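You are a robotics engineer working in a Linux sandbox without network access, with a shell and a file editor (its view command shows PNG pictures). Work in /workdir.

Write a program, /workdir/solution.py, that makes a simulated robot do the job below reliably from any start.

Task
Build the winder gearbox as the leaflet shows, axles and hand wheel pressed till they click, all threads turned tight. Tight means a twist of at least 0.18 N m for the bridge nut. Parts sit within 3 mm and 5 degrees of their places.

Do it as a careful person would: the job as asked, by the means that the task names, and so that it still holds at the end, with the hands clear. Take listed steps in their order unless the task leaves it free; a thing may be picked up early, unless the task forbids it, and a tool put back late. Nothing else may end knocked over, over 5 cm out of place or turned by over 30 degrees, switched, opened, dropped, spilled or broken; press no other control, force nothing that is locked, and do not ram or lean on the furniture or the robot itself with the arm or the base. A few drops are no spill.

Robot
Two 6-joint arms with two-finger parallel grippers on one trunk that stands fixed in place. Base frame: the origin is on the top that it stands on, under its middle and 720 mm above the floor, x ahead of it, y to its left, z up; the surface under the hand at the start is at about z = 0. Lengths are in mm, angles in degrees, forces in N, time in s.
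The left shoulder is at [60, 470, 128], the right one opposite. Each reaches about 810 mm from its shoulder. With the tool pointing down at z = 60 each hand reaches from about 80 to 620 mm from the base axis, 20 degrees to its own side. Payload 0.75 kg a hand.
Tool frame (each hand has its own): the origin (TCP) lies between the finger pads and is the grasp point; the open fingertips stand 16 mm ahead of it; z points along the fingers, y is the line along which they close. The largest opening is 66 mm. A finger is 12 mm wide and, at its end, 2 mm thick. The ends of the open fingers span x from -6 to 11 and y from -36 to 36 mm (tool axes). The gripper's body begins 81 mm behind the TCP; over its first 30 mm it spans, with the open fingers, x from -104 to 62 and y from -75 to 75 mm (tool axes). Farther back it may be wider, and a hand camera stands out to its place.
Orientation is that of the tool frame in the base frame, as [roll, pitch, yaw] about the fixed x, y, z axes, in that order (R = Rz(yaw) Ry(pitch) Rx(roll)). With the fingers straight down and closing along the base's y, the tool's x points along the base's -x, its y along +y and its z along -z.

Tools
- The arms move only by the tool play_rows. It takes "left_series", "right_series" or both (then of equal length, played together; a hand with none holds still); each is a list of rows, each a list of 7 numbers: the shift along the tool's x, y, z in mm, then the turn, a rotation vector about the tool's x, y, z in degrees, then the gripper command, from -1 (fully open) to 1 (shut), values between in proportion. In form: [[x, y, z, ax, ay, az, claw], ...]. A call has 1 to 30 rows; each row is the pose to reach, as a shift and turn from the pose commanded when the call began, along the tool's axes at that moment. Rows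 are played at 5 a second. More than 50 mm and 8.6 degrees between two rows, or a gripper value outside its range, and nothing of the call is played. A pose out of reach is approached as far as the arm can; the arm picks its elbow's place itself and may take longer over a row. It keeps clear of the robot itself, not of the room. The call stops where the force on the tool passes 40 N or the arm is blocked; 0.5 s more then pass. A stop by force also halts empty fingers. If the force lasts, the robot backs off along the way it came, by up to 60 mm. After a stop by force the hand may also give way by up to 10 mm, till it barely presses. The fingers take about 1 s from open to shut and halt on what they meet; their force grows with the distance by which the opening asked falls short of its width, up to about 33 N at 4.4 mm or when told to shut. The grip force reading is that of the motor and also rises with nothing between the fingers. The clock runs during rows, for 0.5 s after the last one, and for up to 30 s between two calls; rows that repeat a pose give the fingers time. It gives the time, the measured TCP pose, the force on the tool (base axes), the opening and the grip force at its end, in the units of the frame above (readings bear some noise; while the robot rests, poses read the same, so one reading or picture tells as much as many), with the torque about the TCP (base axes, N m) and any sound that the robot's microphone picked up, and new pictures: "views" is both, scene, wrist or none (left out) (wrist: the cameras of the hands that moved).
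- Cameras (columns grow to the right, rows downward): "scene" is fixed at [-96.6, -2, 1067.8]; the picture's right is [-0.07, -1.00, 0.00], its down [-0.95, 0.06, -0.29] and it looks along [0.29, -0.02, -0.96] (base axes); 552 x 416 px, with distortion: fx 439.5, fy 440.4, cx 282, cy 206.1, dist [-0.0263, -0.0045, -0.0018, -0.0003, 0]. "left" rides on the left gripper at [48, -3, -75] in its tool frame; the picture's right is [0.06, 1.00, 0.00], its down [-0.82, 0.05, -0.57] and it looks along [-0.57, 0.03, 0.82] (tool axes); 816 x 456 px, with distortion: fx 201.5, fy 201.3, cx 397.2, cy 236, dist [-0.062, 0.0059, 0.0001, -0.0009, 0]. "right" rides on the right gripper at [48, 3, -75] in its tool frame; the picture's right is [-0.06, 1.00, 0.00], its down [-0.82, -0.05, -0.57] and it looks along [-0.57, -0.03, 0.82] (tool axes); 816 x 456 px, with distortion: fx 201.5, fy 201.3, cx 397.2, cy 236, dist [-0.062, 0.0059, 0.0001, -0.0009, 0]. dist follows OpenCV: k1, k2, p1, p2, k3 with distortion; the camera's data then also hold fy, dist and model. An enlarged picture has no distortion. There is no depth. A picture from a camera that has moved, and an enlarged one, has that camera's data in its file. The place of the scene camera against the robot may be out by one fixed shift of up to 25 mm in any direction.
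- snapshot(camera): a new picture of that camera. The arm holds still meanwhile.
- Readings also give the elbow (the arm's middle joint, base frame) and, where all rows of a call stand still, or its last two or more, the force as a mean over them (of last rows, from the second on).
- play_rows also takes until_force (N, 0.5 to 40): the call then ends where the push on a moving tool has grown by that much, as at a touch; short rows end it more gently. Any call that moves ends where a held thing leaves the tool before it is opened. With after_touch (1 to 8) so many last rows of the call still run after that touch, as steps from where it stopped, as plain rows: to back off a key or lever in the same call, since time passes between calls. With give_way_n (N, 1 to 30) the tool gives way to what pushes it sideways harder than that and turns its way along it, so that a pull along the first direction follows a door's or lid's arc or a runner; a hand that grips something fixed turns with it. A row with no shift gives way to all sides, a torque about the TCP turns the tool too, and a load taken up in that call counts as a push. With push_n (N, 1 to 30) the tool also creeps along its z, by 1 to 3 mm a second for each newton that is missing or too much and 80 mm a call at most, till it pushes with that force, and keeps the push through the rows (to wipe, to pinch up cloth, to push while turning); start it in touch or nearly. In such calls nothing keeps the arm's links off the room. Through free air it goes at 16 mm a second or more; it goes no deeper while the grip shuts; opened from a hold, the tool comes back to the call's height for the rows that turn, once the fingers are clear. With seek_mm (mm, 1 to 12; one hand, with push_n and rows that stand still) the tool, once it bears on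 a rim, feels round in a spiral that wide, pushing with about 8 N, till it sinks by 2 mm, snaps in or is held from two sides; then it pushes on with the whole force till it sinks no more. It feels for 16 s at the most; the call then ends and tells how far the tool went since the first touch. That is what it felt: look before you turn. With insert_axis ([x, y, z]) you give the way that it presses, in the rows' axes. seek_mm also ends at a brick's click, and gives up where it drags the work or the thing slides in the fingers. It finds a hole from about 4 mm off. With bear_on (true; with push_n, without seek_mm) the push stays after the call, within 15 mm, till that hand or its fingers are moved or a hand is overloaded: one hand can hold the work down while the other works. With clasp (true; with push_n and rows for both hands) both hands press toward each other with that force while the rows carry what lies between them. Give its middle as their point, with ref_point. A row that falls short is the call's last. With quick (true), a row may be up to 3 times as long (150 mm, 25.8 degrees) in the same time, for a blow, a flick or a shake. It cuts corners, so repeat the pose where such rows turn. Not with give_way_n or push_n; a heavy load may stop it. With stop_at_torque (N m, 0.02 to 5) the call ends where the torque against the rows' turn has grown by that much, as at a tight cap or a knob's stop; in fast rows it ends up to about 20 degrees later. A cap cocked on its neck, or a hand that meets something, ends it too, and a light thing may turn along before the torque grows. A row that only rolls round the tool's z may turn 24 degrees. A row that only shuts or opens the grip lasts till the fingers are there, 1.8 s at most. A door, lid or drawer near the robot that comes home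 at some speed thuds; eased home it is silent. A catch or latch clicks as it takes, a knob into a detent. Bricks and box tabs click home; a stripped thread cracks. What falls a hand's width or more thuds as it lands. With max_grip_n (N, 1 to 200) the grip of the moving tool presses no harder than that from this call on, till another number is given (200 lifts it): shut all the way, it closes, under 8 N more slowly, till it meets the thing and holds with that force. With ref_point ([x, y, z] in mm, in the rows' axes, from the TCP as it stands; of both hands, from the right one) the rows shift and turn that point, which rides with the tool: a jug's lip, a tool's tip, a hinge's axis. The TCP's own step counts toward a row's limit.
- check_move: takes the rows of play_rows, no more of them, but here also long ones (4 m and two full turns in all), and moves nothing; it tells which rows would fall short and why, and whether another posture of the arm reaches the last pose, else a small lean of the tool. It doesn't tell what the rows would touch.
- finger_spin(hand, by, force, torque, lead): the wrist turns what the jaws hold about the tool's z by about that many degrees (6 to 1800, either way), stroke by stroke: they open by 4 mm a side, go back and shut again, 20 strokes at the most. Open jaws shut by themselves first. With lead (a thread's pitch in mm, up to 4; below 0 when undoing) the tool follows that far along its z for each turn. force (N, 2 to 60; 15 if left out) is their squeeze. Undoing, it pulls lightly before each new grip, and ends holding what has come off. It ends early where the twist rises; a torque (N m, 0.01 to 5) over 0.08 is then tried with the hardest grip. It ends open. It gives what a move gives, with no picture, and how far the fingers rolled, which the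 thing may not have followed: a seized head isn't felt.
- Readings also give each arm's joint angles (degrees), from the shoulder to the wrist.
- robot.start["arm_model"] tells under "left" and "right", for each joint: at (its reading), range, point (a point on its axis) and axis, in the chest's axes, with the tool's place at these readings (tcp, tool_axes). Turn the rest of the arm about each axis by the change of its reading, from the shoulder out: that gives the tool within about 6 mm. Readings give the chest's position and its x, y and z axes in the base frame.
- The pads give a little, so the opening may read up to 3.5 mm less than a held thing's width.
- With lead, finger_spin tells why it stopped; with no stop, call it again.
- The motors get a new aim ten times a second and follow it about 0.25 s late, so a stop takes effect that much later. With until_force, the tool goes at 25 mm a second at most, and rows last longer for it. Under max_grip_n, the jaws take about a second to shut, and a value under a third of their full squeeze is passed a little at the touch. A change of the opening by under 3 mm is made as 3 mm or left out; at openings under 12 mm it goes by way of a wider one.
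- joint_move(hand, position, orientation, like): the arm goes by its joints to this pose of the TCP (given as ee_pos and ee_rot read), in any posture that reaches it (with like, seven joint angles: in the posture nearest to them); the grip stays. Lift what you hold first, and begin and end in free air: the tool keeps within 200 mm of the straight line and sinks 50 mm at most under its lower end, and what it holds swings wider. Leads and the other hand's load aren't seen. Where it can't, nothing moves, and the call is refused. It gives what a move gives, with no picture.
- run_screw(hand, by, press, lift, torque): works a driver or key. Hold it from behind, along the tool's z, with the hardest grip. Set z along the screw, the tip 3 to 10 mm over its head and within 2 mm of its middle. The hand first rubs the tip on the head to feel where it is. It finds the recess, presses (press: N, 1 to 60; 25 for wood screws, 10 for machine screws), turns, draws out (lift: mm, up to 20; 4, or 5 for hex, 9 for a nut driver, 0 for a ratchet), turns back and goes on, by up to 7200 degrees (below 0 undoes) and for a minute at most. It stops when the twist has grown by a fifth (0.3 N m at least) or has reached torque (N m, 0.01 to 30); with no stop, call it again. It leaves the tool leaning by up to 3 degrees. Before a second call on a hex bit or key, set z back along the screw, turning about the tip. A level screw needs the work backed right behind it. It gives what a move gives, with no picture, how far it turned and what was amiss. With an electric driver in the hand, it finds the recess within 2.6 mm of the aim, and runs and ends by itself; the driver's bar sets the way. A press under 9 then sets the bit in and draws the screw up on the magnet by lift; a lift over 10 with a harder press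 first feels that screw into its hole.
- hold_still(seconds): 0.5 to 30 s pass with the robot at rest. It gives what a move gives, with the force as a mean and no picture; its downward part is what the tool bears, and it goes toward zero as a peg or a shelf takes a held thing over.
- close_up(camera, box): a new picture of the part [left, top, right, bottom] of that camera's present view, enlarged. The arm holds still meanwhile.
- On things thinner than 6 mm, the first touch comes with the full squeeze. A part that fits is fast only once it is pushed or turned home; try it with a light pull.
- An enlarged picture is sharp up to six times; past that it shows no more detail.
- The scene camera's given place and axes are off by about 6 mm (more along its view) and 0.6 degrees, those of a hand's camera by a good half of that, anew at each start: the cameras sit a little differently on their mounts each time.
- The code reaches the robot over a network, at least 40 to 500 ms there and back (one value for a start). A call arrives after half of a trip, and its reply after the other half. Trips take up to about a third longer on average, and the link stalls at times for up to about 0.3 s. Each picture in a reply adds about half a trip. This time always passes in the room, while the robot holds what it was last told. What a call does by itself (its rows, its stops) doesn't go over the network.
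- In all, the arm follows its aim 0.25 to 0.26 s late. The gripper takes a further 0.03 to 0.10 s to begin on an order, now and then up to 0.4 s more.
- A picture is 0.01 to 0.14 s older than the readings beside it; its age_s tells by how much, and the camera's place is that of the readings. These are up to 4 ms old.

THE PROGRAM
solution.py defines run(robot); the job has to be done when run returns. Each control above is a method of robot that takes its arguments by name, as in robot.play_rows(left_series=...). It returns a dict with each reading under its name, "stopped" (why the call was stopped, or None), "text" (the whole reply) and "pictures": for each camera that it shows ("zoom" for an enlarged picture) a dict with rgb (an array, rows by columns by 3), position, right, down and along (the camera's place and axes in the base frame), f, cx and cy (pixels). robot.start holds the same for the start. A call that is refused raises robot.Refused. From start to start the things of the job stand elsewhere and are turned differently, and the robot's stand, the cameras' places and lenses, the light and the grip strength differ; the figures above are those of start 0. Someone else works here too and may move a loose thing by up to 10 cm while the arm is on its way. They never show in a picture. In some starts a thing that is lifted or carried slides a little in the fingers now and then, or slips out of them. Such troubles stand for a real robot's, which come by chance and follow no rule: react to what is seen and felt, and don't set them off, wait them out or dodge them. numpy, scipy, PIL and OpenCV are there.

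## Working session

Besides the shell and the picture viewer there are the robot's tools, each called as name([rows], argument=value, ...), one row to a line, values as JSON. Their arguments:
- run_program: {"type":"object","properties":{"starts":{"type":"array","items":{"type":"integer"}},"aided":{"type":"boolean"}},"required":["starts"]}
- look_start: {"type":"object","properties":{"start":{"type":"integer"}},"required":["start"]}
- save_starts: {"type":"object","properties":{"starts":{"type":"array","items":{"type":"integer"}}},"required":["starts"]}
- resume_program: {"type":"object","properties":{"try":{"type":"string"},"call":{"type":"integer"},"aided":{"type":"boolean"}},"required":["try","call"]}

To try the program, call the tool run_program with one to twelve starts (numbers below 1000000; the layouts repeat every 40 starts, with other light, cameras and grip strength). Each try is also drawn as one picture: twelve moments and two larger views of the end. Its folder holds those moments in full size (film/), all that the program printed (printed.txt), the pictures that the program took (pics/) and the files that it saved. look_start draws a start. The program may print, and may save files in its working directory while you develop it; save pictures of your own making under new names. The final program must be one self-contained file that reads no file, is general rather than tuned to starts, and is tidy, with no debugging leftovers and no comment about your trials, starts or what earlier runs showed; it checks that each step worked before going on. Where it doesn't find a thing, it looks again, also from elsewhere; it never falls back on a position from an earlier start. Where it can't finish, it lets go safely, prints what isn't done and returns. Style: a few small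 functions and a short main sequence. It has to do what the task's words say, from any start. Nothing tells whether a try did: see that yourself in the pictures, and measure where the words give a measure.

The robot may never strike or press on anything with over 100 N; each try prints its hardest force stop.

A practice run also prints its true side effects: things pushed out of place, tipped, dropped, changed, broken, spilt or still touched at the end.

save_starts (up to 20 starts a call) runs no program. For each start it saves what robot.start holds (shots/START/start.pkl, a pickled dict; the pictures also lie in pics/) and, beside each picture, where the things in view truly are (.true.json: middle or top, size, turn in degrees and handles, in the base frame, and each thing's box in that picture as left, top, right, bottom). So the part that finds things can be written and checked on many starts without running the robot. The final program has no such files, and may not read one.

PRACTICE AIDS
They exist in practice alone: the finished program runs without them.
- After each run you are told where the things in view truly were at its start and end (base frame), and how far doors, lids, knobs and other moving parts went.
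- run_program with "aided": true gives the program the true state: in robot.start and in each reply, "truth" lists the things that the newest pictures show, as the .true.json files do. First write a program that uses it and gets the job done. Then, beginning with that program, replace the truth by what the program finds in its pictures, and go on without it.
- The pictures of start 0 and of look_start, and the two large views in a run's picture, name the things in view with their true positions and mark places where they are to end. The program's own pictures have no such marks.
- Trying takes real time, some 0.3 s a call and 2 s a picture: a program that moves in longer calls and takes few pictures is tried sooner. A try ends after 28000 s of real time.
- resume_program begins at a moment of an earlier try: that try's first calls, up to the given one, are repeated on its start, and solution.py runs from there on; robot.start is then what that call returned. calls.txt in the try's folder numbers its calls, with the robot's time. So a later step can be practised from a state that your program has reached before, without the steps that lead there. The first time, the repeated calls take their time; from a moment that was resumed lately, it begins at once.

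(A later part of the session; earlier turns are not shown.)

```bash
cd /workdir; cat src/b_shapes.py src/c_vision.py src/e_cal.py
```

```text
# ---------------------------------------------------------------- shapes

Tier = namedtuple("Tier", "foot top radius bevel teeth", defaults=(0, None))


def strokes(corners, spacing=1.0):
    """Points along a chain of corners, each with its direction, as rows of six."""
    corners = np.asarray(corners, float)
    rows = []
    for a, b in zip(corners, corners[1:]):
        count = max(1, round(norm(b - a) / spacing))
        rows += [np.r_[a + (b - a) * (i + 0.5) / count, unit(b - a)] for i in range(count)]
    return np.array(rows)


def circle(radius, z, x=0.0):
    a = np.linspace(0, 2 * np.pi, int(20 + 3 * radius), endpoint=False)
    return np.c_[x + radius * np.cos(a), radius * np.sin(a), z + 0 * a, -np.sin(a), np.cos(a), 0 * a]


def toothed(count, flank, z):
    """The rim of a toothed face; `flank` runs from a tooth's middle to the gap, as (pitches, radius)."""
    tooth = [(-s, r) for s, r in flank[:0:-1]] + list(flank)
    rims = [[(r * np.cos(2 * np.pi * (i + s) / count), r * np.sin(2 * np.pi * (i + s) / count), z)
             for s, r in tooth] for i in range(count)]
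    return np.vstack([strokes(rim, 2) for rim in rims])


class Turned:
    """A round part standing on its foot: tiers about a bore with a bevelled mouth."""

    def __init__(self, *tiers, bore=0.0, mouth=0.0):
        self.tiers, self.bore = tiers, bore + mouth
        self.height, self.radius = tiers[-1].top, max(tier.radius for tier in tiers)
        self.half = np.array([self.radius, self.radius, self.height / 2])
        self.face = max(tiers, key=lambda tier: tier.radius).top
        self.patch = circle((bore + tiers[-1].radius) / 2, self.height)[:, :3]
        teeth = [tier.teeth[0] for tier in tiers if tier.teeth]
        self.turns = np.arange(0, 360 / min(teeth), 90 / max(teeth)) if teeth else [0]
        rims = [circle(self.bore, self.height)] if bore else []
        rims += [circle(bore, self.height - mouth)] if mouth else []
        for foot, top, radius, bevel, teeth in tiers:
            if teeth:
                rims.append(toothed(*teeth, top))
            else:
                rims += [circle(radius, foot), circle(radius - bevel, top)]
                rims += [circle(radius, top - bevel)] if bevel else []
        self.rims = np.vstack(rims)

    def edges(self, eye):
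        found = [self.rims]
        for tier in self.tiers:
            for side in (1, -1) if not tier.teeth else ():
                a = np.arctan2(eye[1], eye[0]) + side * np.arccos(min(1, tier.radius / norm(eye[:2])))
                x, y = tier.radius * np.cos(a), tier.radius * np.sin(a)
                found.append(strokes([(x, y, tier.foot), (x, y, tier.top - tier.bevel)], 1.5))
        return np.vstack(found)

    def gap(self, p):
        r, z = np.hypot(p[..., 0], p[..., 1]), p[..., 2]
        outside = [np.maximum(r - tier.radius, np.maximum(tier.foot - z, z - tier.top)) for tier in self.tiers]
        return np.maximum(np.min(outside, axis=0), self.bore - r if self.bore else -r - 9)


class Plate:
    """A slab with rounded corners and circles, as (x, radius), on its top."""

    def __init__(self, length, width, foot, height, corner, circles=()):
        self.half = np.array([length, width, height]) / 2
        self.height = self.face = height
        self.patch, self.turns = circle(10, height)[:, :3], np.arange(-2.1, 2.2, 0.7)
        x, y = self.half[:2]
        sides = [strokes(ends, 3) for z in (foot, height) for s in (1, -1)
                 for ends in ([(corner - x, s * y, z), (x - corner, s * y, z)],
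                              [(s * x, corner - y, z), (s * x, y - corner, z)])]
        self.rims = np.vstack(sides + [circle(radius, height, at) for at, radius in circles])

    def edges(self, eye):
        return self.rims

    def gap(self, p):
        return (abs(p - UP * self.half) - self.half).max(-1)


class Fingers:
    """Both fingers in the tool frame, at some opening."""

    def __init__(self, width):
        self.width = width

    def edges(self, eye):
        return np.vstack([strokes((chain + [0, self.width / 2, 0]) * [1, s, 1])
                          for s in (1, -1) for chain in FINGER_EDGES])

    def gap(self, p):
        x, y, back = p[..., 0], abs(p[..., 1]) - self.width / 2, TIP[2] - p[..., 2]
        return np.max([-back, back - 100, 0.105 * back - y, y - np.interp(back, (0, 56, 96), (2, 26, 30)),
                       np.interp(back, (0, 70), (TIP[0] - 5, -29)) - x,
                       x - np.interp(back, (0, 54, 70), (TIP[0] + 5, 20, 30))], axis=0)


TIP = np.array([3.1, 0.0, 16.7])
FINGER_EDGES = TIP + [[(5, 2, 0), (10.5, 14.3, -28)], [(5, 0, 0), (-5, 0, 0)], [(-5, 0, 0), (-11.7, 1.85, -20)]]

PITCH, STUD_X, BED_TOP, AXLE_FOOT, REST_TOP = 36.35, 115.0, 16.0, 6.0, 12.0
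WHEEL_TEETH = 24, [(0, 25.7), (0.075, 25.7), (0.225, 24), (0.3, 21.5), (0.5, 21.5)]
PINION_TEETH = 12, [(0, 13.7), (0.06, 13.7), (0.225, 12), (0.26, 9.5), (0.5, 9.5)]
LOBES = 12, [(0, 13), (0.3, 11.9), (0.5, 11.7)]


def tube(height):
    return Turned(Tier(0, height, 6.5, 0.4), bore=3.15, mouth=0.6)


SHAPES = {
    "bed": Plate(260, 76.1, 2.6, BED_TOP, 8, [(i * PITCH, 3) for i in range(-2, 3)]
                 + [(i * PITCH, radius) for i in (-2, 2) for radius in (14.15, 16.95)]),
    "bridge": Plate(256, 30, 0, 6, 10, [(x, 3.45) for x in (-STUD_X, -PITCH, 0, PITCH, 2 * PITCH, STUD_X)] + [(-2 * PITCH, 7.45)]),
    "rack": Plate(190, 40, 0, 24, 4), "rest": Plate(170, 46, 0, 12, 2),
    "stud": Turned(Tier(0, 62, 3, 1.2)),
    "axle": Turned(Tier(0, 64, 3, 1.2)),
    "short spacer": tube(9), "medium spacer": tube(18), "long spacer": tube(27), "pillar": tube(48),
    "input gear": Turned(Tier(0, 8, 13.7, 0, PINION_TEETH), Tier(8, 59, 7, 0.4), Tier(59, 67, 5, 0.4),
                         bore=3.15, mouth=0.5),
    "double gear": Turned(Tier(0, 8, 25.7, 0, WHEEL_TEETH), Tier(8, 17, 13.7, 0, PINION_TEETH), bore=3.15),
    "output gear": Turned(Tier(0, 8, 25.7, 0, WHEEL_TEETH), Tier(8, 20, 15.3), bore=3.15),
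    "nut": Turned(Tier(0, 4, 6.5), Tier(4, 15, 13, 0, LOBES), bore=3.15),
    "hand wheel": Turned(Tier(0, 15, 21, 2)),
}


NOWHERE = shift(0, 0, -999)


class Thing:
    """A shape at a pose; with a `base`, the pose is reckoned from that thing and rides with it."""

    def __init__(self, name, at, base=None, shape=None):
        self.name, self.at, self.base, self.shape = name, at, base, shape or SHAPES[name]
        self.step = None

    @property
    def T(self):
        return self.at if self.base is None else self.base.T @ self.at

    @T.setter
    def T(self, T):
        self.at = T if self.base is None else inv(self.base.T) @ T

    def lose(self):
        self.at, self.base, self.step = NOWHERE, None, None

    def gap(self, points):
        """Roughly how far these points lie outside of it."""
        return self.shape.gap(carry(inv(self.T), points))

    @property
    def place(self):
        return self.T[:3, 3]

    def cage(self, margin):
        """The corners of a box round it."""
        x, y = self.shape.half[:2] + margin
        return carry(self.T, [(i * x, j * y, z) for i in (1, -1) for j in (1, -1) for z in (0, self.shape.height)])


# ---------------------------------------------------------------- pictures


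class View:
    """A picture taken from the pose T, with the fingers that stand in it."""

    def __init__(self, picture, T, fingers):
        self.rgb = picture["rgb"].astype(np.float32) + 8
        self.f = np.array([picture["f"], picture.get("fy", picture["f"])])
        self.centre = np.array([picture["cx"], picture["cy"]])
        self.T, self.fingers, self.slopes = T, fingers, {}
        self.size, self.white = np.array(self.rgb.shape[1::-1]), np.percentile(self.rgb[::4, ::4], 90, axis=(0, 1))

    def pixels(self, points, camera=None):
        p = carry(inv(self.T if camera is None else camera), points)
        return np.clip(p[..., :2] / np.maximum(p[..., 2:], 1e-3), -9, 9) * self.f + self.centre

    def sample(self, uv, image=None):
        """Colours at an array of pixels, NaN outside the picture."""
        uv = uv.astype(np.float32)
        return cv2.remap(self.rgb if image is None else image, uv[..., 0], uv[..., 1], cv2.INTER_LINEAR,
                         borderMode=cv2.BORDER_CONSTANT, borderValue=(np.nan,) * 4)

    def plan(self, z):
        """A map of what lies at the height z round the picture's middle: its cells and their log colours."""
        ray = self.T[:3, :3] @ np.r_[(self.size / 2 - self.centre) / self.f, 1]
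        cells = self.T[:3, 3] + ray * (z - self.T[2, 3]) / ray[2] + square(270)
        return cells, np.log(self.sample(self.pixels(cells)))

    def hides(self, points, screens):
        """Which points lie outside the picture, or behind the fingers or one of `screens`."""
        rays = points[:, None] + unit(self.T[:3, 3] - points)[:, None] * SIGHT_STEPS[:, None]
        hidden = (abs(self.pixels(points) / self.size - 0.5) > 0.495).any(1)
        for thing in screens:
            hidden |= (thing.gap(rays) < -0.05).any(1)
        return hidden | (self.fingers.gap(rays) < 0.3).any(1)

    def outline(self, things, screens=()):
        """The edges of these things that should show."""
        found = [moved(thing.T, thing.shape.edges(carry(inv(thing.T), self.T[:3, 3]))) for thing in things]
        edges = np.vstack(found)
        return edges[~self.hides(edges[:, :3], {*things, *screens})]

    def across(self, edges):
        """Each edge point's pixel, the way across the edge there, and the pixels per mm."""
        uv = self.pixels(edges[:, :3])
        along = self.pixels(edges[:, :3] + 0.1 * edges[:, 3:]) - uv
        depth = carry(inv(self.T), edges[:, :3])[:, 2:]
        return uv, unit(along[:, ::-1] * [1, -1]), self.f[0] / np.maximum(depth, 10)


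SIGHT_STEPS = np.r_[0.5, 1, 2, 3, np.arange(4, 60, 2), np.arange(60, 260, 5)]


def moved(T, edges):
    return np.c_[carry(T, edges[:, :3]), edges[:, 3:] @ T[:3, :3].T]


def trace(view, edges, reach):
    """Finds each edge within `reach` mm: its pixel, and the way across it, scaled to mm and by trust."""
    uv, normal, scale = view.across(edges)
    offsets = np.arange(-reach - 1, reach + 1, 0.1)
    line = uv[:, None] + (normal * scale)[:, None] * offsets[:, None]
    aside = (normal[:, ::-1] * [1, -1] * scale)[:, None]
    colours = np.mean([view.sample(line + aside * s) for s in (-0.25, 0, 0.25)], axis=0)
    sigma = max(1.2, 10 / np.median(scale))
    slope = np.nan_to_num(norm(gaussian_filter1d(colours, sigma, axis=1, order=1), axis=2))
    contrast = np.nan_to_num(2.5 * sigma * slope / gaussian_filter1d(colours.mean(2), sigma, axis=1))
    peak = (slope >= np.roll(slope, 1, 1)) & (slope > np.roll(slope, -1, 1)) & (abs(offsets) < reach)
    merit = peak * np.minimum(contrast, 0.3) * np.exp(-(offsets / reach) ** 2)
    rows, best = np.arange(len(uv)), np.clip(merit.argmax(1), 1, len(offsets) - 2)
    a, b, c = (slope[rows, best + i] for i in (-1, 0, 1))
    offset = offsets[best] + 0.1 * np.clip((a - c) / (2 * (a - 2 * b + c) - 1e-9), -1, 1)
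    trust = (merit[rows, best] > 0) * np.clip(contrast[rows, best] / 0.15 - 0.3, 0, 1)
    return uv + normal * scale * offset[:, None], normal / scale * trust[:, None]


def fit(view, T, edges, doubt, reaches=(1.5, 1.0, 0.6, 0.4)):
    """Refines the pose T of what has these edges; `doubt` is how far each freedom may be off.

    Returns the pose and the share of the edges that were met."""
    if len(edges) < 12:
        return T, 0.0
    edges, x = moved(inv(T), edges), np.zeros(6)
    for reach in reaches:
        uv, normal = trace(view, moved(T @ twist(x), edges), reach)

        def misfit(x):
            off = view.pixels(carry(T @ twist(x), edges[:, :3])) - uv
            return np.r_[(off * normal).sum(1), 0.05 * len(edges) ** 0.5 * x / doubt]

        x = least_squares(misfit, x, loss=lambda z: lenient(z, len(edges)), f_scale=reach / 3, max_nfev=20).x
    trust = norm(normal * view.across(moved(T @ twist(x), edges))[2], axis=1)
    return T @ twist(x), np.mean(trust * (abs(misfit(x)[:-6]) < 0.25 * trust))


def lenient(z, count):
    """A loss that forgives outliers among the first `count` residuals only."""
    loss = np.array([z, np.ones_like(z), np.zeros_like(z)])
    t = 1 + z[:count]
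    loss[:, :count] = np.log(t), 1 / t, -1 / t ** 2
    return loss


def match(view, edges, moves, blur):
    """How well the picture bears out these edges, shifted by each of `moves`: up to 1."""
    if len(edges) < 12:
        return np.zeros(len(moves))
    _, normal, scale = view.across(edges)
    sigma = max(0.8, round(2 * blur * np.median(scale)) / 2)
    if sigma not in view.slopes:
        smooth = cv2.GaussianBlur(np.log(view.rgb), (0, 0), sigma)
        view.slopes[sigma] = [cv2.Sobel(smooth, -1, i, 1 - i) * sigma * 0.3 for i in (1, 0)]
    uv = view.pixels(edges[:, :3] + moves[:, None])
    gx, gy = (np.nan_to_num(view.sample(uv, slope)) for slope in view.slopes[sigma])
    across, whole = ((gx * normal[:, :1] + gy * normal[:, 1:]) ** 2).sum(2), (gx ** 2 + gy ** 2).sum(2)
    return ((2 * across - whole) / (whole + 0.08 ** 2)).mean(1)


def grid(reach, step):
    x, y = np.meshgrid(*[np.arange(-reach, reach + step / 2, step)] * 2)
    return np.c_[x.ravel(), y.ravel(), 0 * x.ravel()]


def square(reach):
    """The cells of a map."""
    count = int(reach / 1.5)
    return grid(count * 1.5, 1.5).reshape(2 * count + 1, -1, 3)


def resemblance(field, pattern):
    """How like the pattern a map is round each cell, up to 1."""
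    def mean(image, kernel):
        return cv2.filter2D(image.astype(np.float32), -1, kernel / kernel.sum())

    known, filled = ~np.isnan(field), np.nan_to_num(field)
    shares, means, squares = ([mean(image, np.maximum(sign * pattern, 0)) for sign in (1, -1)]
                              for image in (known, filled, filled ** 2))
    seen = np.minimum(*shares) > 0.8
    means, squares = (np.array(sums) / np.maximum(shares, 0.5) for sums in (means, squares))
    return seen * (means[0] - means[1]) / 2 / np.sqrt(abs(squares.mean(0) - means.mean(0) ** 2) + 0.05 ** 2)


def peaks(cells, scores, count):
    """The highest summits of a map, as (score, place)."""
    summits = np.where(scores >= cv2.dilate(scores, np.ones((11, 11))), scores, -1).ravel()
    return [(summits[i], cells.reshape(-1, 3)[i]) for i in np.argsort(-summits)[:count]]


def first(pair):
    return pair[0]


# ---------------------------------------------------------------- calibration

Sight = namedtuple("Sight", "arm q view points uv normal")


def adjust(arms, bed, sights):
    """Fits both arms' faults and the bed's place to what was seen of the bed."""
    doubt = np.tile([1.8] * 6 + [0.4] * 3 + [0.25] * 3, 2)

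    def misfit(x):
        B, off = pose((*x[24:26], 0), (0, 0, x[26])), []
        for s in sights:
            camera = s.arm.tool(s.q, x[:12] if s.arm is arms[0] else x[12:24]) @ s.arm.mount
            off.append(((s.view.pixels(carry(B, s.points), camera) - s.uv) * s.normal).sum(1))
        return np.r_[np.concatenate(off), 0.6 * x[:24] / doubt]

    count = sum(len(s.uv) for s in sights)
    x = np.r_[arms[0].fault, arms[1].fault, bed.T[:2, 3], heading(bed.T[:3, 0])]
    x = least_squares(misfit, x, loss=lambda z: lenient(z, count), f_scale=max(0.3, 40 / count), max_nfev=25).x
    arms[0].fault, arms[1].fault, bed.at = x[:12], x[12:24], pose((*x[24:26], 0), (0, 0, x[26]))
    for s in sights:
        s.view.fingers.at = s.arm.tool(s.q, s.arm.fault)
        s.view.T = s.view.fingers.at @ s.arm.mount


def find_rings(view):
    """The middles of the bed's teal and blue rings, or None."""
    r = norm(square(26), axis=2)
    ring = np.exp(-(r - 15.5) ** 2 / 4) - np.exp(-(r - 11) ** 2 / 4) - np.exp(-(r - 20) ** 2 / 4)
    cells, colours = view.plan(BED_TOP)
    pairs = combinations(peaks(cells, resemblance(colours @ (-1, 0.5, 0.5), ring), 6), 2)
    score, places = max((((a + b) / 2 - (norm(p - q) - 4 * PITCH) ** 2 / 1000, np.array([p, q]))
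                         for (a, p), (b, q) in pairs), key=first)
    P('rings', score)
    rims = np.log(view.sample(view.pixels(places[:, None] + circle(15.5, 0)[:, :3])))
    return places[np.argsort(np.median(rims @ (0, -1, 1), axis=1))] if score > 0.52 else None


def calibrate(bench):
    """Finds the bed, then looks at it from many postures to learn where the hands truly are."""
    bed, sights = bench.bed, []
    teal, blue = next((rings for rings in map(find_rings, bench.tour()) if rings is not None), (None, None))
    if teal is None:
        raise Trouble("the bed is not to be seen")
    bed.at = pose((teal + blue) / 2 * [1, 1, 0], (0, 0, heading(blue - teal)))
    rings = np.array([(-2 * PITCH, 0, BED_TOP), (2 * PITCH, 0, BED_TOP)])
    for arm in bench.arms:
        bench.make_way(arm)
        for back, height, roll, lean in ((70, 200, 0, 0), (40, 150, 70, 0), (40, 150, -70, 0), (160, 130, 0, 25),
                                         (0, 210, 140 * arm.side, 0)):
            away = (bed.place - SHOULDER * [1, arm.side, 0]) * [1, 1, 0]
            place = bed.place - unit(away) * max(back, norm(away) - 500) + UP * height
            place[0] = min(place[0], 330)
            arm.travel(downward(place, heading(away) + 180 + roll, lean), rest=4)
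            if not arm.fingers_seen:
                arm.find_fingers()
            view = arm.look(bed.cage(25))
            found = find_rings(view)
            if found is not None:
                scale = norm(found[0] - view.T[:3, 3]) / view.f[0]
                sights.append(Sight(arm, arm.q, view, rings.repeat(2, 0), view.pixels(found).repeat(2, 0),
                                    np.tile(np.eye(2), (2, 1)) * scale))
                adjust(bench.arms, bed, sights)
    for reach in (2.5, 1.5, 1.0, 0.7):
        for i, s in enumerate(sights):
            edges = s.view.outline([bed], bench.things)
            sights[i] = Sight(*s[:3], carry(inv(bed.T), edges[:, :3]), *trace(s.view, edges, reach))
        adjust(bench.arms, bed, sights)
    P('calibrated', len(sights), bench.arms[0].fault[:6], bench.arms[1].fault[:6], untwist(bed.T))
```

```bash
cd /workdir; cat src/f_plan.py src/g_find.py src/dev.py src/x_exp.py
```

```text
# ---------------------------------------------------------------- room for the hand

Grip = namedtuple("Grip", "height width")
GRIPS = {"axle": Grip(27, 6), "short spacer": Grip(4, 13), "medium spacer": Grip(10, 13),
         "long spacer": Grip(18, 13), "pillar": Grip(36, 13), "input gear": Grip(52, 14),
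         "double gear": Grip(11.5, 27), "output gear": Grip(13, 30.6), "bridge": Grip(1, 30),
         "nut": Grip(6.5, 26), "hand wheel": Grip(7, 42)}
CLEAR = 95.0  # whatever is carried this high passes over everything
HAND_BOXES = np.array([[(-35, -75, -111), (30, 75, -81)], [(-120, -25, -140), (-60, 25, -88)],
                       [(30, -25, -110), (62, 25, -68)], [(-45, -40, -240), (45, 40, -111)]], float)
HAND_CORNERS = np.array([np.where((i & 1, i & 2, i & 4), *box) for box in HAND_BOXES for i in range(8)])
STANDS = (0, 40, 270, 300), (0, 24, 57, 300)  # heights, and how far the stands at the back lean away there
TRUNK = np.vstack([circle(45, z) for z in (20, 60)] + [circle(22, z, -z / 4) for z in range(80, 400, 20)]
                  + [circle(radius, z) + np.r_[SHOULDER * [1, side, 0], 0, 0, 0] for side in (1, -1)
                     for radius, z in ((110, 10), (110, 50), (110, 88), (85, 88), (55, 130), (55, 180))])[:, :3]


def hand_at(point, yaw, lean=0):
    """The tool's pose with the fingertips at this point."""
    return downward(point, yaw, lean) @ pose(-TIP)


def strain(T, side):
    """How awkward this pose is for an arm; infinite out of reach."""
    span = norm(wrist_of(T, side))
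    if span > 592:
        return np.inf
    q = joints_for(T, side)
    if abs(q[5]) > 160 or abs(q[0]) > 150 or not 15 < q[4] < 122:
        return np.inf
    return (q[5] / 110) ** 2 + (max(0, span - 555) / 25) ** 2


def clearance(T, opening, points, backdrop):
    """How near the hand comes to these points and to the leaning backdrop on its way down to T."""
    p = carry(inv(T), points - UP * np.arange(0, 60, 12)[:, None, None])
    boxes = [np.maximum(low - p, p - high).max(-1).min() for low, high in HAND_BOXES]
    x, _, z = carry(T, HAND_CORNERS).T
    return min(Fingers(opening).gap(p).min(), *boxes, (backdrop + np.interp(z, *STANDS) - x).min())


def stance(bench, arm, foot, grip, lean, yaws, part):
    """The cost and yaw of the best way for this arm to take this grip on what stands at `foot`."""
    if norm(foot - SHOULDER * [1, arm.side, 0]) > 570 + 4 * abs(lean):
        return np.inf, 0
    points = np.vstack([TRUNK] + [carry(thing.T, thing.shape.rims[::3, :3]) for thing in bench.others(part)
                                  if norm((thing.place - foot)[:2]) > 5 and not isinstance(thing.shape, Plate)])
    points = np.vstack([points[norm((points - foot)[:, :2], axis=1) < 260], -999 * UP])
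    options = [(np.inf, 0)]
    for yaw in yaws:
        low, high = (hand_at((*foot[:2], z + grip.height), yaw, lean) for z in (foot[2], CLEAR))
        cost = max(strain(low, arm.side), strain(high, arm.side))
        if cost < min(options)[0]:
            room = clearance(low, grip.width + 12, points, bench.backdrop + 20 * (part.name == "bridge"))
            options.append((cost + max(0, 14 - room) ** 2 / 20 + 30 * (room < 0), yaw))
    return min(options)


ALL_ROUND = range(0, 360, 15)
Move = namedtuple("Move", "cost arm lean pick_yaw place_yaw goal")


def best_move(bench, part, start, goal, leans):
    """The handiest way for one arm to bring a part from one pose to another."""
    best, ways = Move(np.inf, *[None] * 5), [(ALL_ROUND, ALL_ROUND)]
    if part.name == "bridge":
        ways = [[[heading(T[:3, 0]) + flip] for T in (start, goal)] for flip in (0, 180)]
    for lean, arm, yaws in product(leans, bench.arms, ways):
        cost, chosen = abs(lean) / 6, []
        for T, choice in zip((start, goal), yaws):
            if cost < best.cost:
                extra, yaw = stance(bench, arm, T[:3, 3], GRIPS[part.name], lean, choice, part)
                cost, chosen = cost + extra, chosen + [yaw]
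        if cost < best.cost:
            best = Move(cost, arm, lean, *chosen, goal)
    return best


LEANS = 0, 8, -8, 16, -16, 24, -24


def stops(bench, part):
    """Where a part may be set down on its way: an axle in a free hole, anything else on the bare table."""
    if part.name == "axle":
        holes = [bench.bed.T @ shift(i * PITCH, 0, AXLE_FOOT) for i in range(-2, 3)]
        return [T for T in holes if all(norm(T[:3, 3] - thing.place) > 5 for thing in bench.things)]
    spots = np.array(list(product(range(95, 320, 20), range(-300, 301, 25), [2])), float)
    room = np.min([thing.gap(spots + UP * thing.place[2]) for thing in bench.others(part) + bench.rests], axis=0)
    spots = sorted(spots[room > part.shape.half[0] + 16], key=lambda spot: norm(abs(spot) - SHOULDER * [1, -1, 0]))
    return [shift(x, y, 0) for x, y, _ in spots[:40]]


def next_move(bench, part, goal, straight):
    """The move to the goal, or to a stop on the way there if two moves are handier than one."""
    last_leans = [0] if part.name == "nut" else LEANS
    best = best_move(bench, part, part.T, goal, last_leans)
    least = best.cost - {"hand wheel": 1, "bridge": 99}.get(part.name, 3)
    for stop in stops(bench, part) if least > 0 and not (straight and least < np.inf) else ():
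        second = best_move(bench, part, stop, goal, last_leans[:2])
        if second.cost < least and norm((stop - goal)[:3, 3]) > 5:
            first = best_move(bench, part, part.T, stop, LEANS)
            if first.cost + second.cost < least:
                best, least = first, first.cost + second.cost
    if best.cost == np.inf:
        raise Trouble(f"the {part.name} is out of reach")
    return best


# ---------------------------------------------------------------- finding things

WHITE, TEAL = (1, 1, 1), (0.35, 0.61, 0.61)
PAINTS = {"rack": (0.73, 0.6, 0.45), "bridge": (0.78, 0.2, 0.22), "double gear": (1.03, 0.54, 0.32),
          "output gear": (0.34, 0.47, 0.83), "hand wheel": TEAL, "input gear": TEAL, "pillar": (0.7, 0.57, 0.27),
          "nut": (0.25, 0.25, 0.25), "long spacer": WHITE, "medium spacer": WHITE, "short spacer": WHITE}


def best_guess(bench, view, part, moves, turns=(0,), blur=0.5):
    """Which of these shifts and turns of a part, with what rides on it, the picture bears out best: (score, pose)."""
    family, options = bench.family(part), []
    screens = [thing for thing in bench.things if thing not in family and norm(thing.place - part.place) < 200]
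    for turn in turns:
        guess = [Thing(thing.name, part.T @ spin(2, turn) @ inv(part.T) @ thing.T) for thing in family]
        scores = match(view, view.outline(guess, screens * (part is not bench.bed)), moves, blur)
        options.append((scores.max(), pose(moves[scores.argmax()]) @ part.T @ spin(2, turn)))
    return max(options, key=first)


def painted(view, name, T):
    """How well the colour on top of what stands at T suits this part, up to 1."""
    colours = view.sample(view.pixels(carry(T, SHAPES[name].patch))[None])[0]
    off = np.log(np.median(np.nan_to_num(colours, nan=1), axis=0) / view.white / PAINTS[name])
    return np.exp(-off.var() / 0.2 ** 2 - off.mean() ** 2 / 1.3 ** 2)


def sightings(view, name):
    """Where something of this part's outline and colour shows in the picture, as (score, pose, view)."""
    shape, paint, found = SHAPES[name], np.log(PAINTS[name]), []
    cells, colours = view.plan(shape.face + REST_TOP * (name == "bridge"))
    field = colours @ unit(paint - paint.mean() + 0.001)
    around = square(shape.half[0] + 8)
    bore = norm(around, axis=2) < 2.9
    for yaw in range(0, 180, 20) if isinstance(shape, Plate) else [0]:
        gap = shape.gap(carry(spin(2, -yaw), around + UP * (shape.face - 0.1)))
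        outside = (gap > 0) * (gap < 3 + shape.half[1] / 4) * (10 * bore + (name != "nut"))
        for score, place in peaks(cells, resemblance(field, (gap < 0) - outside), 24 if name == "nut" else 8):
            T = pose(place - UP * shape.face, (0, 0, yaw))
            found.append((score * painted(view, name, T), T, view))
    return found


def refine(bench, views, view, part):
    """Fits a roughly placed part to a picture; a plate, whose holes repeat, also along its length and end for end."""
    if isinstance(part.shape, Plate):
        part.T = best_guess(bench, view, part, grid(24, 2), np.arange(-12, 13, 3), 1.2)[1]
        view = max(views, key=lambda view: len(view.outline([part])) - norm(view.T[:3, 3] - part.place) / 10)
    part.T = best_guess(bench, view, part, grid(5, 0.8), part.shape.turns)[1]
    if isinstance(part.shape, Plate):
        moves = np.array(list(product(np.arange(-80, 80, 0.8), (-0.8, 0, 0.8), [0]))) @ part.T[:3, :3].T
        part.T = best_guess(bench, view, part, moves, (0, 180))[1]


def candidates(bench, views, part):
    """Poses that the part may have, the likeliest first, with how well all the pictures bear them out."""
    plate, tried, options = isinstance(part.shape, Plate), [], []
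    for score, T, view in sorted((s for view in views for s in sightings(view, part.name)), key=first, reverse=True):
        if score < 0.2 or len(tried) == (4 if plate else 16):
            break
        if all(norm(T[:3, 3] - place) > 4 + 20 * plate for place in tried) and bench.is_free(T[:3, 3]):
            tried.append(T[:3, 3])
            part.T = T
            refine(bench, views, view, part)
            scores = [best_guess(bench, view, part, grid(4, 0.8))[0] * painted(view, part.name, part.T)
                      for view in views if not view.hides(carry(part.T, part.shape.patch), []).any()]
            options.append((sum(scores) / (len(scores) + 1), part.T))
            part.T = NOWHERE
    return sorted(options, key=first, reverse=True)


def survey(bench):
    """Finds the bed and all that stands loose on the table; what is in doubt gets a close look."""
    views, parts = list(bench.tour()), [thing for thing in bench.things if thing.name in PAINTS and thing.base is None]
    view = max(views, key=lambda view: len(view.outline([bench.bed])))
    if best_guess(bench, view, bench.bed, grid(8, 1))[0] < 0.3:
        bench.bed.T = best_guess(bench, view, bench.bed, grid(112, 4), np.arange(-45, 46, 3), 2.5)[1]
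        bench.bed.T = best_guess(bench, view, bench.bed, grid(6, 0.8), np.arange(-2, 2.1, 0.5))[1]
    if any(map(bench.held, bench.arms)):
        return
    rack, along = bench.rack, bench.rack.T[:3, 0]
    for part in parts:
        part.lose()
    for name in PAINTS:
        missing = [part for part in parts if part.name == name]
        for support, T in candidates(bench, views, missing[0]) if missing else ():
            if missing and support > 0.1 and bench.is_free(T[:3, 3]):
                missing[0].T = T
                P('found', name, support, T[:3, 3], heading(T[:3, 0]))
                if support > 0.22 and "spacer" not in name or confirm(bench, missing[0]):
                    missing.pop(0)
                else:
                    missing[0].T = NOWHERE
    if rack.T[:3, 0] @ along < 0:
        rack.T = rack.T @ spin(2, 180)
    bench.rests += [Thing("rest", part.T @ shift(0, 0, -REST_TOP)) for part in parts if part.name == "bridge"]
    bench.backdrop = max(bench.backdrop, *(part.place[0] + 38 for part in parts))


def confirm(bench, part):
    """Looks at a part from close by and from two sides, which shows whether it has the right height."""
    move, rays, top = best_move(bench, part, part.T, part.T, LEANS), [], part.place[2] + part.shape.height
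    if move.cost == np.inf:
        return False
    arm, inward = move.arm, np.array([250, 300 * move.arm.side, 0]) - part.place
    hover(bench, move, part)
    for aside in (0, 90 * np.sign(inward @ arm.T[:3, 1])):
        if aside:
            arm.glide(pose(unit(inward) * 20) @ arm.T @ shift(0, aside, 0), step=25, rest=4)
        if not locate(bench, arm, part, 12):
            return False
        rays.append((carry(arm.T, arm.mount[:3, 3]), part.place + UP * part.shape.height))
    (eye, seen), (other_eye, other_seen) = rays
    along = np.linalg.lstsq(np.c_[seen - eye, other_eye - other_seen], other_eye - eye, rcond=None)[0][0]
    meeting = eye + along * (seen - eye)
    P('confirm', meeting - UP * top)
    part.T = pose(meeting - UP * part.shape.height - part.place) @ part.T
    return abs(meeting[2] - top) < 4.5


def locate(bench, arm, part, reach):
    """Looks for a part within `reach` of where it should stand; returns whether it is there."""
    view = arm.look(part.cage(reach + 3))
    guess = Thing(part.name, best_guess(bench, view, part, grid(reach, 0.8), part.shape.turns)[1])
    edges = view.outline([guess], bench.others(part))
    T, share = fit(view, guess.T, edges, np.array([3, 3, 1, 0.3, 0.3, 3]), (1, 0.6, 0.4))
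    if share > 0.25:
        part.T = pose(T[:3, 3], (0, 0, heading(T[:3, 0])))
    return share > 0.25


def support(view, things, screens=()):
    """How well the picture bears out that these things stand where they are thought to, up to 1."""
    return match(view, view.outline(things, screens), np.zeros((1, 3)), 0.4)[0]


def see_bed(bench, view):
    """Finds the bed afresh in this picture."""
    bed, options = bench.bed, []
    before = bed.T
    for reach in (0, 12):
        bed.T = best_guess(bench, view, bed, grid(reach, 1))[1]
        edges = view.outline(bench.family(bed), bench.things)
        bed.T = fit(view, bed.T, edges, np.array([2, 2, 0.5, 0.1, 0.1, 0.5]), (2.5, 1.5, 1, 0.6, 0.4))[0]
        options.append((support(view, bench.family(bed), bench.things), bed.T))
        bed.T = before
        if options[0][0] > 0.7:
            break
    score, T = max(options, key=first)
    P('  bed', score)
    if score < 0.45:
        raise Trouble("the bed is not where it was")
    bed.T = T


def see_held(view, arm, part):
    """Checks how the part sits in the fingers, between which it may have slid or tipped."""
    def fitted(T, doubt, favour):
        T = fit(view, T, view.outline([Thing(part.name, T)]), np.array(doubt), (1, 0.6, 0.4))[0]
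        return support(view, [Thing(part.name, T)]) + favour, T

    moves = np.array(list(product(np.arange(-6, 6.1, 0.5), [0], range(-9, 10)))) @ arm.T[:3, :3].T
    pivot, options = arm.T @ pose(TIP), [fitted(part.T, (0.5, 0.5, 0.5, 0.3, 0.3, 3), 0.1)]
    for tilt in range(-15, 16, 3) if options[0][0] < 0.85 else ():
        tipped = pivot @ spin(1, tilt) @ inv(pivot) @ part.T
        scores = match(view, view.outline([Thing(part.name, tipped)]), moves, 0.4)
        options.append(fitted(pose(moves[scores.argmax()]) @ tipped, (1.5,) * 5 + (3,), -abs(tilt) / 70))
    score, T = max(options, key=first)
    P('held', options[0][0], score, untwist(inv(arm.T) @ T @ inv(part.at))[3:], (inv(arm.T) @ T - part.at)[:3, 3])
    part.T = T
    mark(view, view.outline([part]), 'held')


def see_seated(bench, arm, part):
    """Checks that the part just let go stands on its seat."""
    view = arm.look(part.cage(30))
    see_bed(bench, view)
    score, T = best_guess(bench, view, part, grid(1, 0.5), part.shape.turns, 0.4)
    P('seated', score)
    mark(view, view.outline([Thing(part.name, T)], bench.others(part)), 'seated')
    if score < (0.45 if part.name == "axle" else 0.25):
        part.lose()
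        raise Trouble(f"the {part.name} is not on its seat")


import pickle, os, time, traceback
np.set_printoptions(suppress=True, linewidth=200, precision=2)
LOG = []; OUT = []; BASE = [0]
class Rec:
    def __init__(s, robot): s.r = robot; s.start = robot.start; s.Refused = robot.Refused; s.last = robot.start; LOG.append(('start', {}, robot.start))
    def __getattr__(s, n):
        def f(**k):
            try: r = getattr(s.r, n)(**k)
            except Exception as e: P('REFUSED', n, str(e)[:200]); raise
            LOG.append((n, k, r))
            if 'left_ee_pos' in r: s.last = r
            if r.get('stopped'): P('STOP', r['stopped'][:200])
            for l in r['text'].split('\n'):
                if l.startswith('heard'): P(l)
            return r
        return f
def N(): return len(LOG) - 1 + BASE[0]
def P(*a): OUT.append('[%d] ' % N() + ' '.join(('%.2f' % x if isinstance(x, (float, np.floating)) else str(x)) for x in a))
VIEWS = []
def save():
    for n, k, r in LOG: r.pop('pictures', None) if n != 'start' else None
    pickle.dump(LOG, open('log.pkl', 'wb')); open('out.txt', 'w').write('\n'.join(OUT) + '\n'); pickle.dump(VIEWS, open('views.pkl', 'wb'))
def mark(v, pts, name, im=None, col=(0, 0, 255)):
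    if im is None: im = (255 * ((v.rgb[..., ::-1] - 8) / 255) ** 0.7).astype(np.uint8).copy()
    for u in v.pixels(pts[:, :3]): cv2.circle(im, (int(u[0] * 8), int(u[1] * 8)), 7, col, -1, cv2.LINE_AA, 3)
    cv2.imwrite('m%03d_%s.jpg' % (N(), name), im); return im
def say(A, tag):
    r = A.robot.last; extra = [l for l in r['text'].split('\n') if not l.startswith(('left_', 'right_', 'chest', 'time', 'left joints', 'right joints', 'stops so', 'stopped'))]
    P(tag, 't', r['time'], 'at', A.T[:3, 3], 'F', A.reading('ft_force'), 'M', A.reading('moment'), 'w', A.width, '|', (r['stopped'] or '')[:110], extra or '')
def tip(tag, f):
    P(tag, untwist(inv(f.bench.bed.T @ f.seat) @ f.part.T)[:5], 'F', f.arm.reading('ft_force'), 'w', f.arm.width)
def dump(bench):
    idx = lambda b: None if b is None else ('arm', b.side) if isinstance(b, Arm) else bench.things.index(b)
    return dict(arms=[{n: np.copy(getattr(a, n)) if n in ('fault', 'mount') else getattr(a, n) for n in a.__dict__ if n not in ('robot', 'readings')} for a in bench.arms],
                things=[(t.name, t.at.copy(), idx(t.base), {k: v for k, v in ((k, tuple(v) if isinstance(v, tuple) else v) for k, v in t.__dict__.items()) if k not in ('name', 'at', 'base', 'shape')}) for t in bench.things],
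                other={k: tuple(v) if isinstance(v, tuple) else [t.at for t in v] if k == 'rests' else v for k, v in bench.__dict__.items() if k not in ('arms', 'bed', 'rack', 'things')})
def checkpoint(bench, tag=''):
    pickle.dump(dump(bench), open('s%03d.pkl' % N(), 'wb')); P('=====', tag, 't', bench.arms[0].readings['time']); open('out.txt', 'w').write('\n'.join(OUT) + '\n')
def restore(bench, st):
    arms = bench.arms
    for a, d in zip(arms, st['arms']): a.__dict__.update(d)
    things = [Thing(n, at) for n, at, *_ in st['things']]
    for t, (_, _, b, extra) in zip(things, st['things']):
        t.base = None if b is None else things[b] if isinstance(b, int) else arms[b[1] < 0]; t.__dict__.update(extra); t.step = t.step and Step(*t.step)
    bench.bed, bench.rack = things[:2]; bench.things = things; bench.__dict__.update(st['other']); bench.rests = [Thing('rest', T) for T in bench.rests]; bench.last = Step(*st['other'].get('last', LEAFLET[0])); return bench
BENCH = [None]
def begin(robot, run=None, call=0):
    rb = Rec(robot); BASE[0] = call; bench = BENCH[0] = Bench(rb)
    if run: restore(bench, pickle.load(open(f'/workdir/runs/{run}/s{call:03d}.pkl', 'rb')))
    return rb, bench.arms, bench
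_fit, _look = fit, Arm.look
def fit(view, T, edges, *a):
    F, share = _fit(view, T, edges, *a); import sys; who = sys._getframe(1).f_code.co_name
    if who != 'fitted': P('  fit', who, len(edges), share, untwist(inv(T) @ F)[[0, 1, 2, 5]])
    if len(edges) and who != 'fitted': mark(view, moved(F @ inv(T), edges), who)
    return F, share
def look(self, points=None):
    v = _look(self, points); import sys
    VIEWS.append(dict(n=N(), who=sys._getframe(1).f_code.co_name, side=self.side, T=v.T, tool=self.T, q=self.q, width=self.width, f=v.f, centre=v.centre, state=dump(BENCH[0]) if BENCH[0] else None, truth=LOG[-1][2].get('truth'))); return v
Arm.look = look
def guarded(f):
    def run(robot):
        try: f(robot)
        except Exception: P(traceback.format_exc()[-900:])
        finally:
            if BENCH[0]: checkpoint(BENCH[0], 'end')
            save()
    return run
GL=[]; _glide=Arm.glide
def glide(self, T, step=10, rest=2, **o):
    q0=self.q; c0=self.command; goal=self.aim(T)
    try: _glide(self, T, step, rest, **o)
    finally: GL.append(dict(n=N(), side=self.side, q0=q0, c0=c0, goal=goal, c=self.command, q=self.q, step=step, rest=rest, F=self.reading('ft_force'))); pickle.dump(GL, open('gl.pkl','wb'))
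Arm.glide=glide
LIMIT = 3; ASIDE = (0, 0)
def snap(bench, arm, part, m=25, tag='done'):
    v = arm.look(part.cage(m)); mark(v, v.outline([part], bench.things), tag); return v
def truths(*names):
    for t in LOG[-1][2].get('truth') or []:
        if any(n in t['name'] for n in names): P('   truth', t['name'], t['centre'], t['size'], 'yaw', t['yaw'], 'tilt', t['tilt'], t.get('foot_top_z'))
```

```bash
cd /workdir; cat runs/044_start12/out.txt | cut -c1-220 | tail -60; cat tmp/t58.py; cat tmp/brief.py; cat tmp/ex.py
```

```text
[750] move hand wheel [ 175.47 -150.85    0.  ] 0.03 right (0, 255, 255) False
[754]   fit locate 161 0.93 [ 0.31 -0.05 -0.21  0.02]
[756]   fit locate 159 0.80 [ 0.14 -0.37 -0.16  0.01]
[758] gripped 40.60 [0.98 0.48 7.4 ]
[763] held 0.49 0.87 [ 0.42 -1.02  0.09] [-1.91 -0.17 -1.41]
[768] move hand wheel [95. 50.  0.] 0.10 left (0, 60, 105) True
[771]   fit locate 161 0.95 [ 0.02 -0.43 -0.26 -0.02]
[773]   fit locate 159 0.83 [0.15 0.47 0.04 0.03]
[775] gripped 40.30 [-0.89  0.47  7.48]
[777] ===== held t 1433.70
[780] held 0.96 0.96 [-0.01 -0.05 -0.  ] [ 0.29 -0.01 -0.42]
[780]   fit see_bed 258 0.80 [-0.31 -0.12 -0.16 -0.04]
[780]   bed 0.93
[782] held 0.97 0.97 [-0.02 -0.03  0.  ] [ 0.1   0.01 -0.3 ]
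[782]   fit see_bed 245 0.82 [-0.09  0.03 -0.15 -0.02]
[782]   bed 0.92
[783]   centre [-0.95 -0.69]
[784]   centre [ 0.43 -0.37]
[785]   centre [0.23 0.89]
[786]   centre [-1.24 -1.72]
[787]   centre [-0.03  1.63]
[788]   centre [-0.12 -0.88]
[789]   centre [0.27 0.99]
[790]   centre [ 0.03 -0.46]
[791] drop [-0.84 -1.16 10.49 -0.45  0.41] F [2.2, -6.7, 1.1] w 40.30
[791]   centre [0.3 1.4]
[792]   centre [ 0.12 -0.46]
[793]   centre [0.06 1.58]
[794]   centre [ 0.28 -0.07]
[794] drop [-0.23  0.16 10.63 -0.1   0.2 ] F [1.5, -5.1, -0.3] w 40.30
[799]   fit see_bed 578 0.67 [ 0.04  0.02 -0.18 -0.02]
[799]   bed 0.85
[799] seated 0.84
[800] press hand wheel -72.70 left 105
[802]   fit see_bed 289 0.82 [ 0.47 -0.1   0.13  0.05]
[802]   bed 0.89
[804]   centre [ 0.53 -0.18]
[807] heard: pop
[808] heard: snap
[812] click 0 28 [2.0, -1.7, 33.7] [-0.1  -1.78 -0.5 ]
[815] DONE
[815] ===== end t 1479.20
exec(open('/workdir/tmp/off.py').read())
run,base,a,b,nm=sys.argv[1],int(sys.argv[2]),int(sys.argv[3]),int(sys.argv[4]),sys.argv[5]; side=1 if nm=='left' else -1
L=pickle.load(open(f'/workdir/runs/{run}/log.pkl','rb'))
np.set_printoptions(precision=2,formatter={'float':lambda x:'%6.2f'%x})
q0=None
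for n in range(a,b+1):
    c,k,r=L[n-base]
    if c!='play_rows': continue
    q=joints_for(ee(r,nm),side); J=np.array(r[nm+'_joint angles'])
    row=np.array(k[nm+'_series'][-1][:6])
    if q0 is not None:
        cmd=joints_for(tool_at(q0,side)@twist(row),side)-q0
        print(n,len(k[nm+'_series']),'dcmd',cmd,'dq',q-q0,'dJ',(J-J0)[[0,1,3,4,5,6]],'%.1f'%(r['time']-t0))
    q0,J0,t0=q,J,r['time']
print(q0,norm(wrist_of(tool_at(q0,side),side)))
import sys,glob,re
for d in sorted(glob.glob(f'/workdir/runs/{sys.argv[1]}*')):
    try: L=open(d+'/out.txt').read().split('\n')
    except: print(d,'no out'); continue
    o=[]; last=''
    for l in L:
        m=re.match(r'\[(\d+)\] (.*)',l)
        if not m: 
            if l.strip(): last=l.strip()[:120]
            continue
        n,t=m.groups()
        if t.startswith('====='):
            k=re.match(r"===== Step\(name='(.*?)', x=(?:np.float64\()?(-?\d+)",t)
            if k: o.append(' |%s:%s%s'%(n,''.join(w[0] for w in k.group(1).split()).upper(),k.group(2)))
            elif 'click' in t: o.append(' |%s:click'%n)
            elif 'end' in t: o.append(' END@%s %s %s'%(n,t.split()[-1],last))
        elif t.startswith('enter'): o.append('.')
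        elif t.startswith('heard'): o.append(' '+t[7:])
        elif t.startswith('press'): o.append(' P%d'%float(re.search(r'-?[\d.]+',t).group()))
        elif t.startswith('move') and t.endswith('False'): o.append(' relay')
        elif re.match(r'-?\d+ \[',t): o.append('~')
        elif t.startswith(('TROUBLE','STOP','REFUSED','DONE')) and 'torque' not in t: o.append('\n   <%s %s>'%(n,t[:100]))
    print(d[14:],''.join(o))
import sys,re,pickle
run,a,b=sys.argv[1],int(sys.argv[2]),int(sys.argv[3]); names=sys.argv[4].split(',') if len(sys.argv)>4 else []
L=pickle.load(open(f'/workdir/runs/{run}/log.pkl','rb')); lines=open(f'/workdir/runs/{run}/out.txt').read().split('\n')
base=int(re.findall(r'\[(\d+)\] ===== end',' '.join(lines))[0])-len(L)+1
cen=[]
for l in lines:
    m=re.match(r'\[(\d+)\] (.*)',l)
    if not m or not a<=int(m.group(1))<=b: continue
    n,t=int(m.group(1)),m.group(2)
    if 'centre' in t: cen.append(re.sub(r'\s+',' ',t[9:])); continue
    if t.startswith('found') or 'fit see_held' in t: continue
    tr=''
    if t.startswith(('enter','held','down','click','heard','gripped')): tr=[(x['centre'],x['tilt']) for x in L[n-base][2].get('truth') or [] if any(k in x['name'] for k in names) and ('axle' not in x['name'] or x['centre'][2]>38.5)]
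    if cen and t.startswith(('enter','click')): t+=' c%d%s'%(len(cen),cen[-1]); cen=[]
    print(n,re.sub(r'\s+',' ',t)[:170],tr or '')
```

```bash
cd /workdir; python3 tmp/t58.py 044_start12 750 796 820 left 2>&1 | cut -c1-220; python3 tmp/t58.py 044_start12 750 796 820 right 2>&1 | cut -c1-220; nproc; free -g
```

```text
797 3 dcmd [  0.00   0.00   0.00  -0.00  -0.00   0.00] dq [ -0.00  -0.05   0.05  -0.01  -0.10   0.01] dJ [  0.00   0.00   0.00   0.00   0.00   0.00] 1.4
798 5 dcmd [  0.00  -1.81  -2.74  -0.02   3.38   0.02] dq [  0.07  -1.43  -2.14  -0.02   3.18   0.11] dJ [  0.00  -1.50  -2.20  -0.10   3.10   0.00] 1.6
801 5 dcmd [  0.08  -0.09  -1.38  -0.06   2.82   0.29] dq [ -0.09  -0.04  -1.73   0.07   3.17  -0.08] dJ [ -0.10   0.00  -1.60   0.10   3.10   0.00] 2.5
803 4 dcmd [ -0.21   1.70   2.19  -0.17  -2.83   0.18] dq [  0.07   1.02   1.03  -0.07  -2.55   0.15] dJ [  0.00   1.00   1.00   0.00  -2.50  -0.10] 2.2
804 5 dcmd [ -0.22   0.74   2.01   0.10  -2.72  -0.41] dq [ -0.16   0.61   2.17   0.08  -2.80  -0.13] dJ [  0.20   0.60   2.10   0.00  -2.70   0.10] 1.6
805 8 dcmd [  0.27   1.39  -0.70   0.19   0.29  -0.02] dq [  0.03   0.75  -0.20  -0.05  -0.04   0.05] dJ [  0.00   0.70  -0.20   0.00  -0.10   0.00] 2.2
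806 4 dcmd [ -0.00   0.34   0.27  -0.03  -0.04   0.00] dq [ -0.01   0.16  -0.20   0.01   0.14  -0.01] dJ [  0.00   0.20  -0.20   0.00   0.20   0.00] 1.3
807 4 dcmd [ -0.00   0.34   0.27  -0.03  -0.05  -0.00] dq [ -0.00  -0.05   0.05  -0.01  -0.10   0.01] dJ [  0.00   0.00   0.10   0.00  -0.20   0.00] 1.5
808 4 dcmd [  0.00   0.34   0.27  -0.03  -0.04  -0.00] dq [ -0.04   0.20  -0.02   0.03   0.12  -0.06] dJ [  0.00   0.10   0.00   0.00   0.10   0.00] 1.4
809 4 dcmd [  0.00   0.34   0.27  -0.03  -0.05  -0.00] dq [  0.02  -0.06   0.08  -0.02  -0.22   0.04] dJ [  0.00   0.00   0.00   0.00  -0.10   0.00] 1.4
810 4 dcmd [  0.00   0.34   0.27  -0.03  -0.04  -0.00] dq [ -0.01   0.00   0.02  -0.00  -0.02  -0.01] dJ [  0.00   0.00   0.10   0.00   0.00   0.00] 1.4
811 4 dcmd [  0.00   0.34   0.27  -0.03  -0.04  -0.00] dq [  0.00   0.00   0.00   0.00   0.00   0.00] dJ [  0.00  -0.10   0.00   0.00  -0.10   0.00] 1.4
812 4 dcmd [  0.00   0.34   0.27  -0.03  -0.04  -0.00] dq [  0.01  -0.06   0.08  -0.01  -0.12   0.01] dJ [  0.00   0.00   0.00   0.00  -0.10   0.00] 1.4
813 4 dcmd [ -0.02  -4.06  -3.16   0.36   0.42   0.01] dq [  0.16  -0.09  -1.61   0.05   1.09   0.02] dJ [ -0.20  -0.10  -1.60  -0.10   1.10  -0.10] 1.4
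814 1 dcmd [  0.16  -0.83  -2.92  -0.16   3.57   0.05] dq [  0.03  -0.76  -2.31  -0.00   2.87   0.07] dJ [  0.00  -0.70  -2.30   0.00   2.90   0.00] 0.8
Traceback (most recent call last):
  File "/workdir/tmp/t58.py", line 7, in <module>
    c,k,r=L[n-base]
          ~^^^^^^^^
IndexError: list index out of range
Traceback (most recent call last):
  File "/workdir/tmp/t58.py", line 10, in <module>
    row=np.array(k[nm+'_series'][-1][:6])
                 ~^^^^^^^^^^^^^^
KeyError: 'right_series'
2
               total        used        free      shared  buff/cache   available
Mem:               3           0           3           0           0           3
Swap:              0           0           0
```

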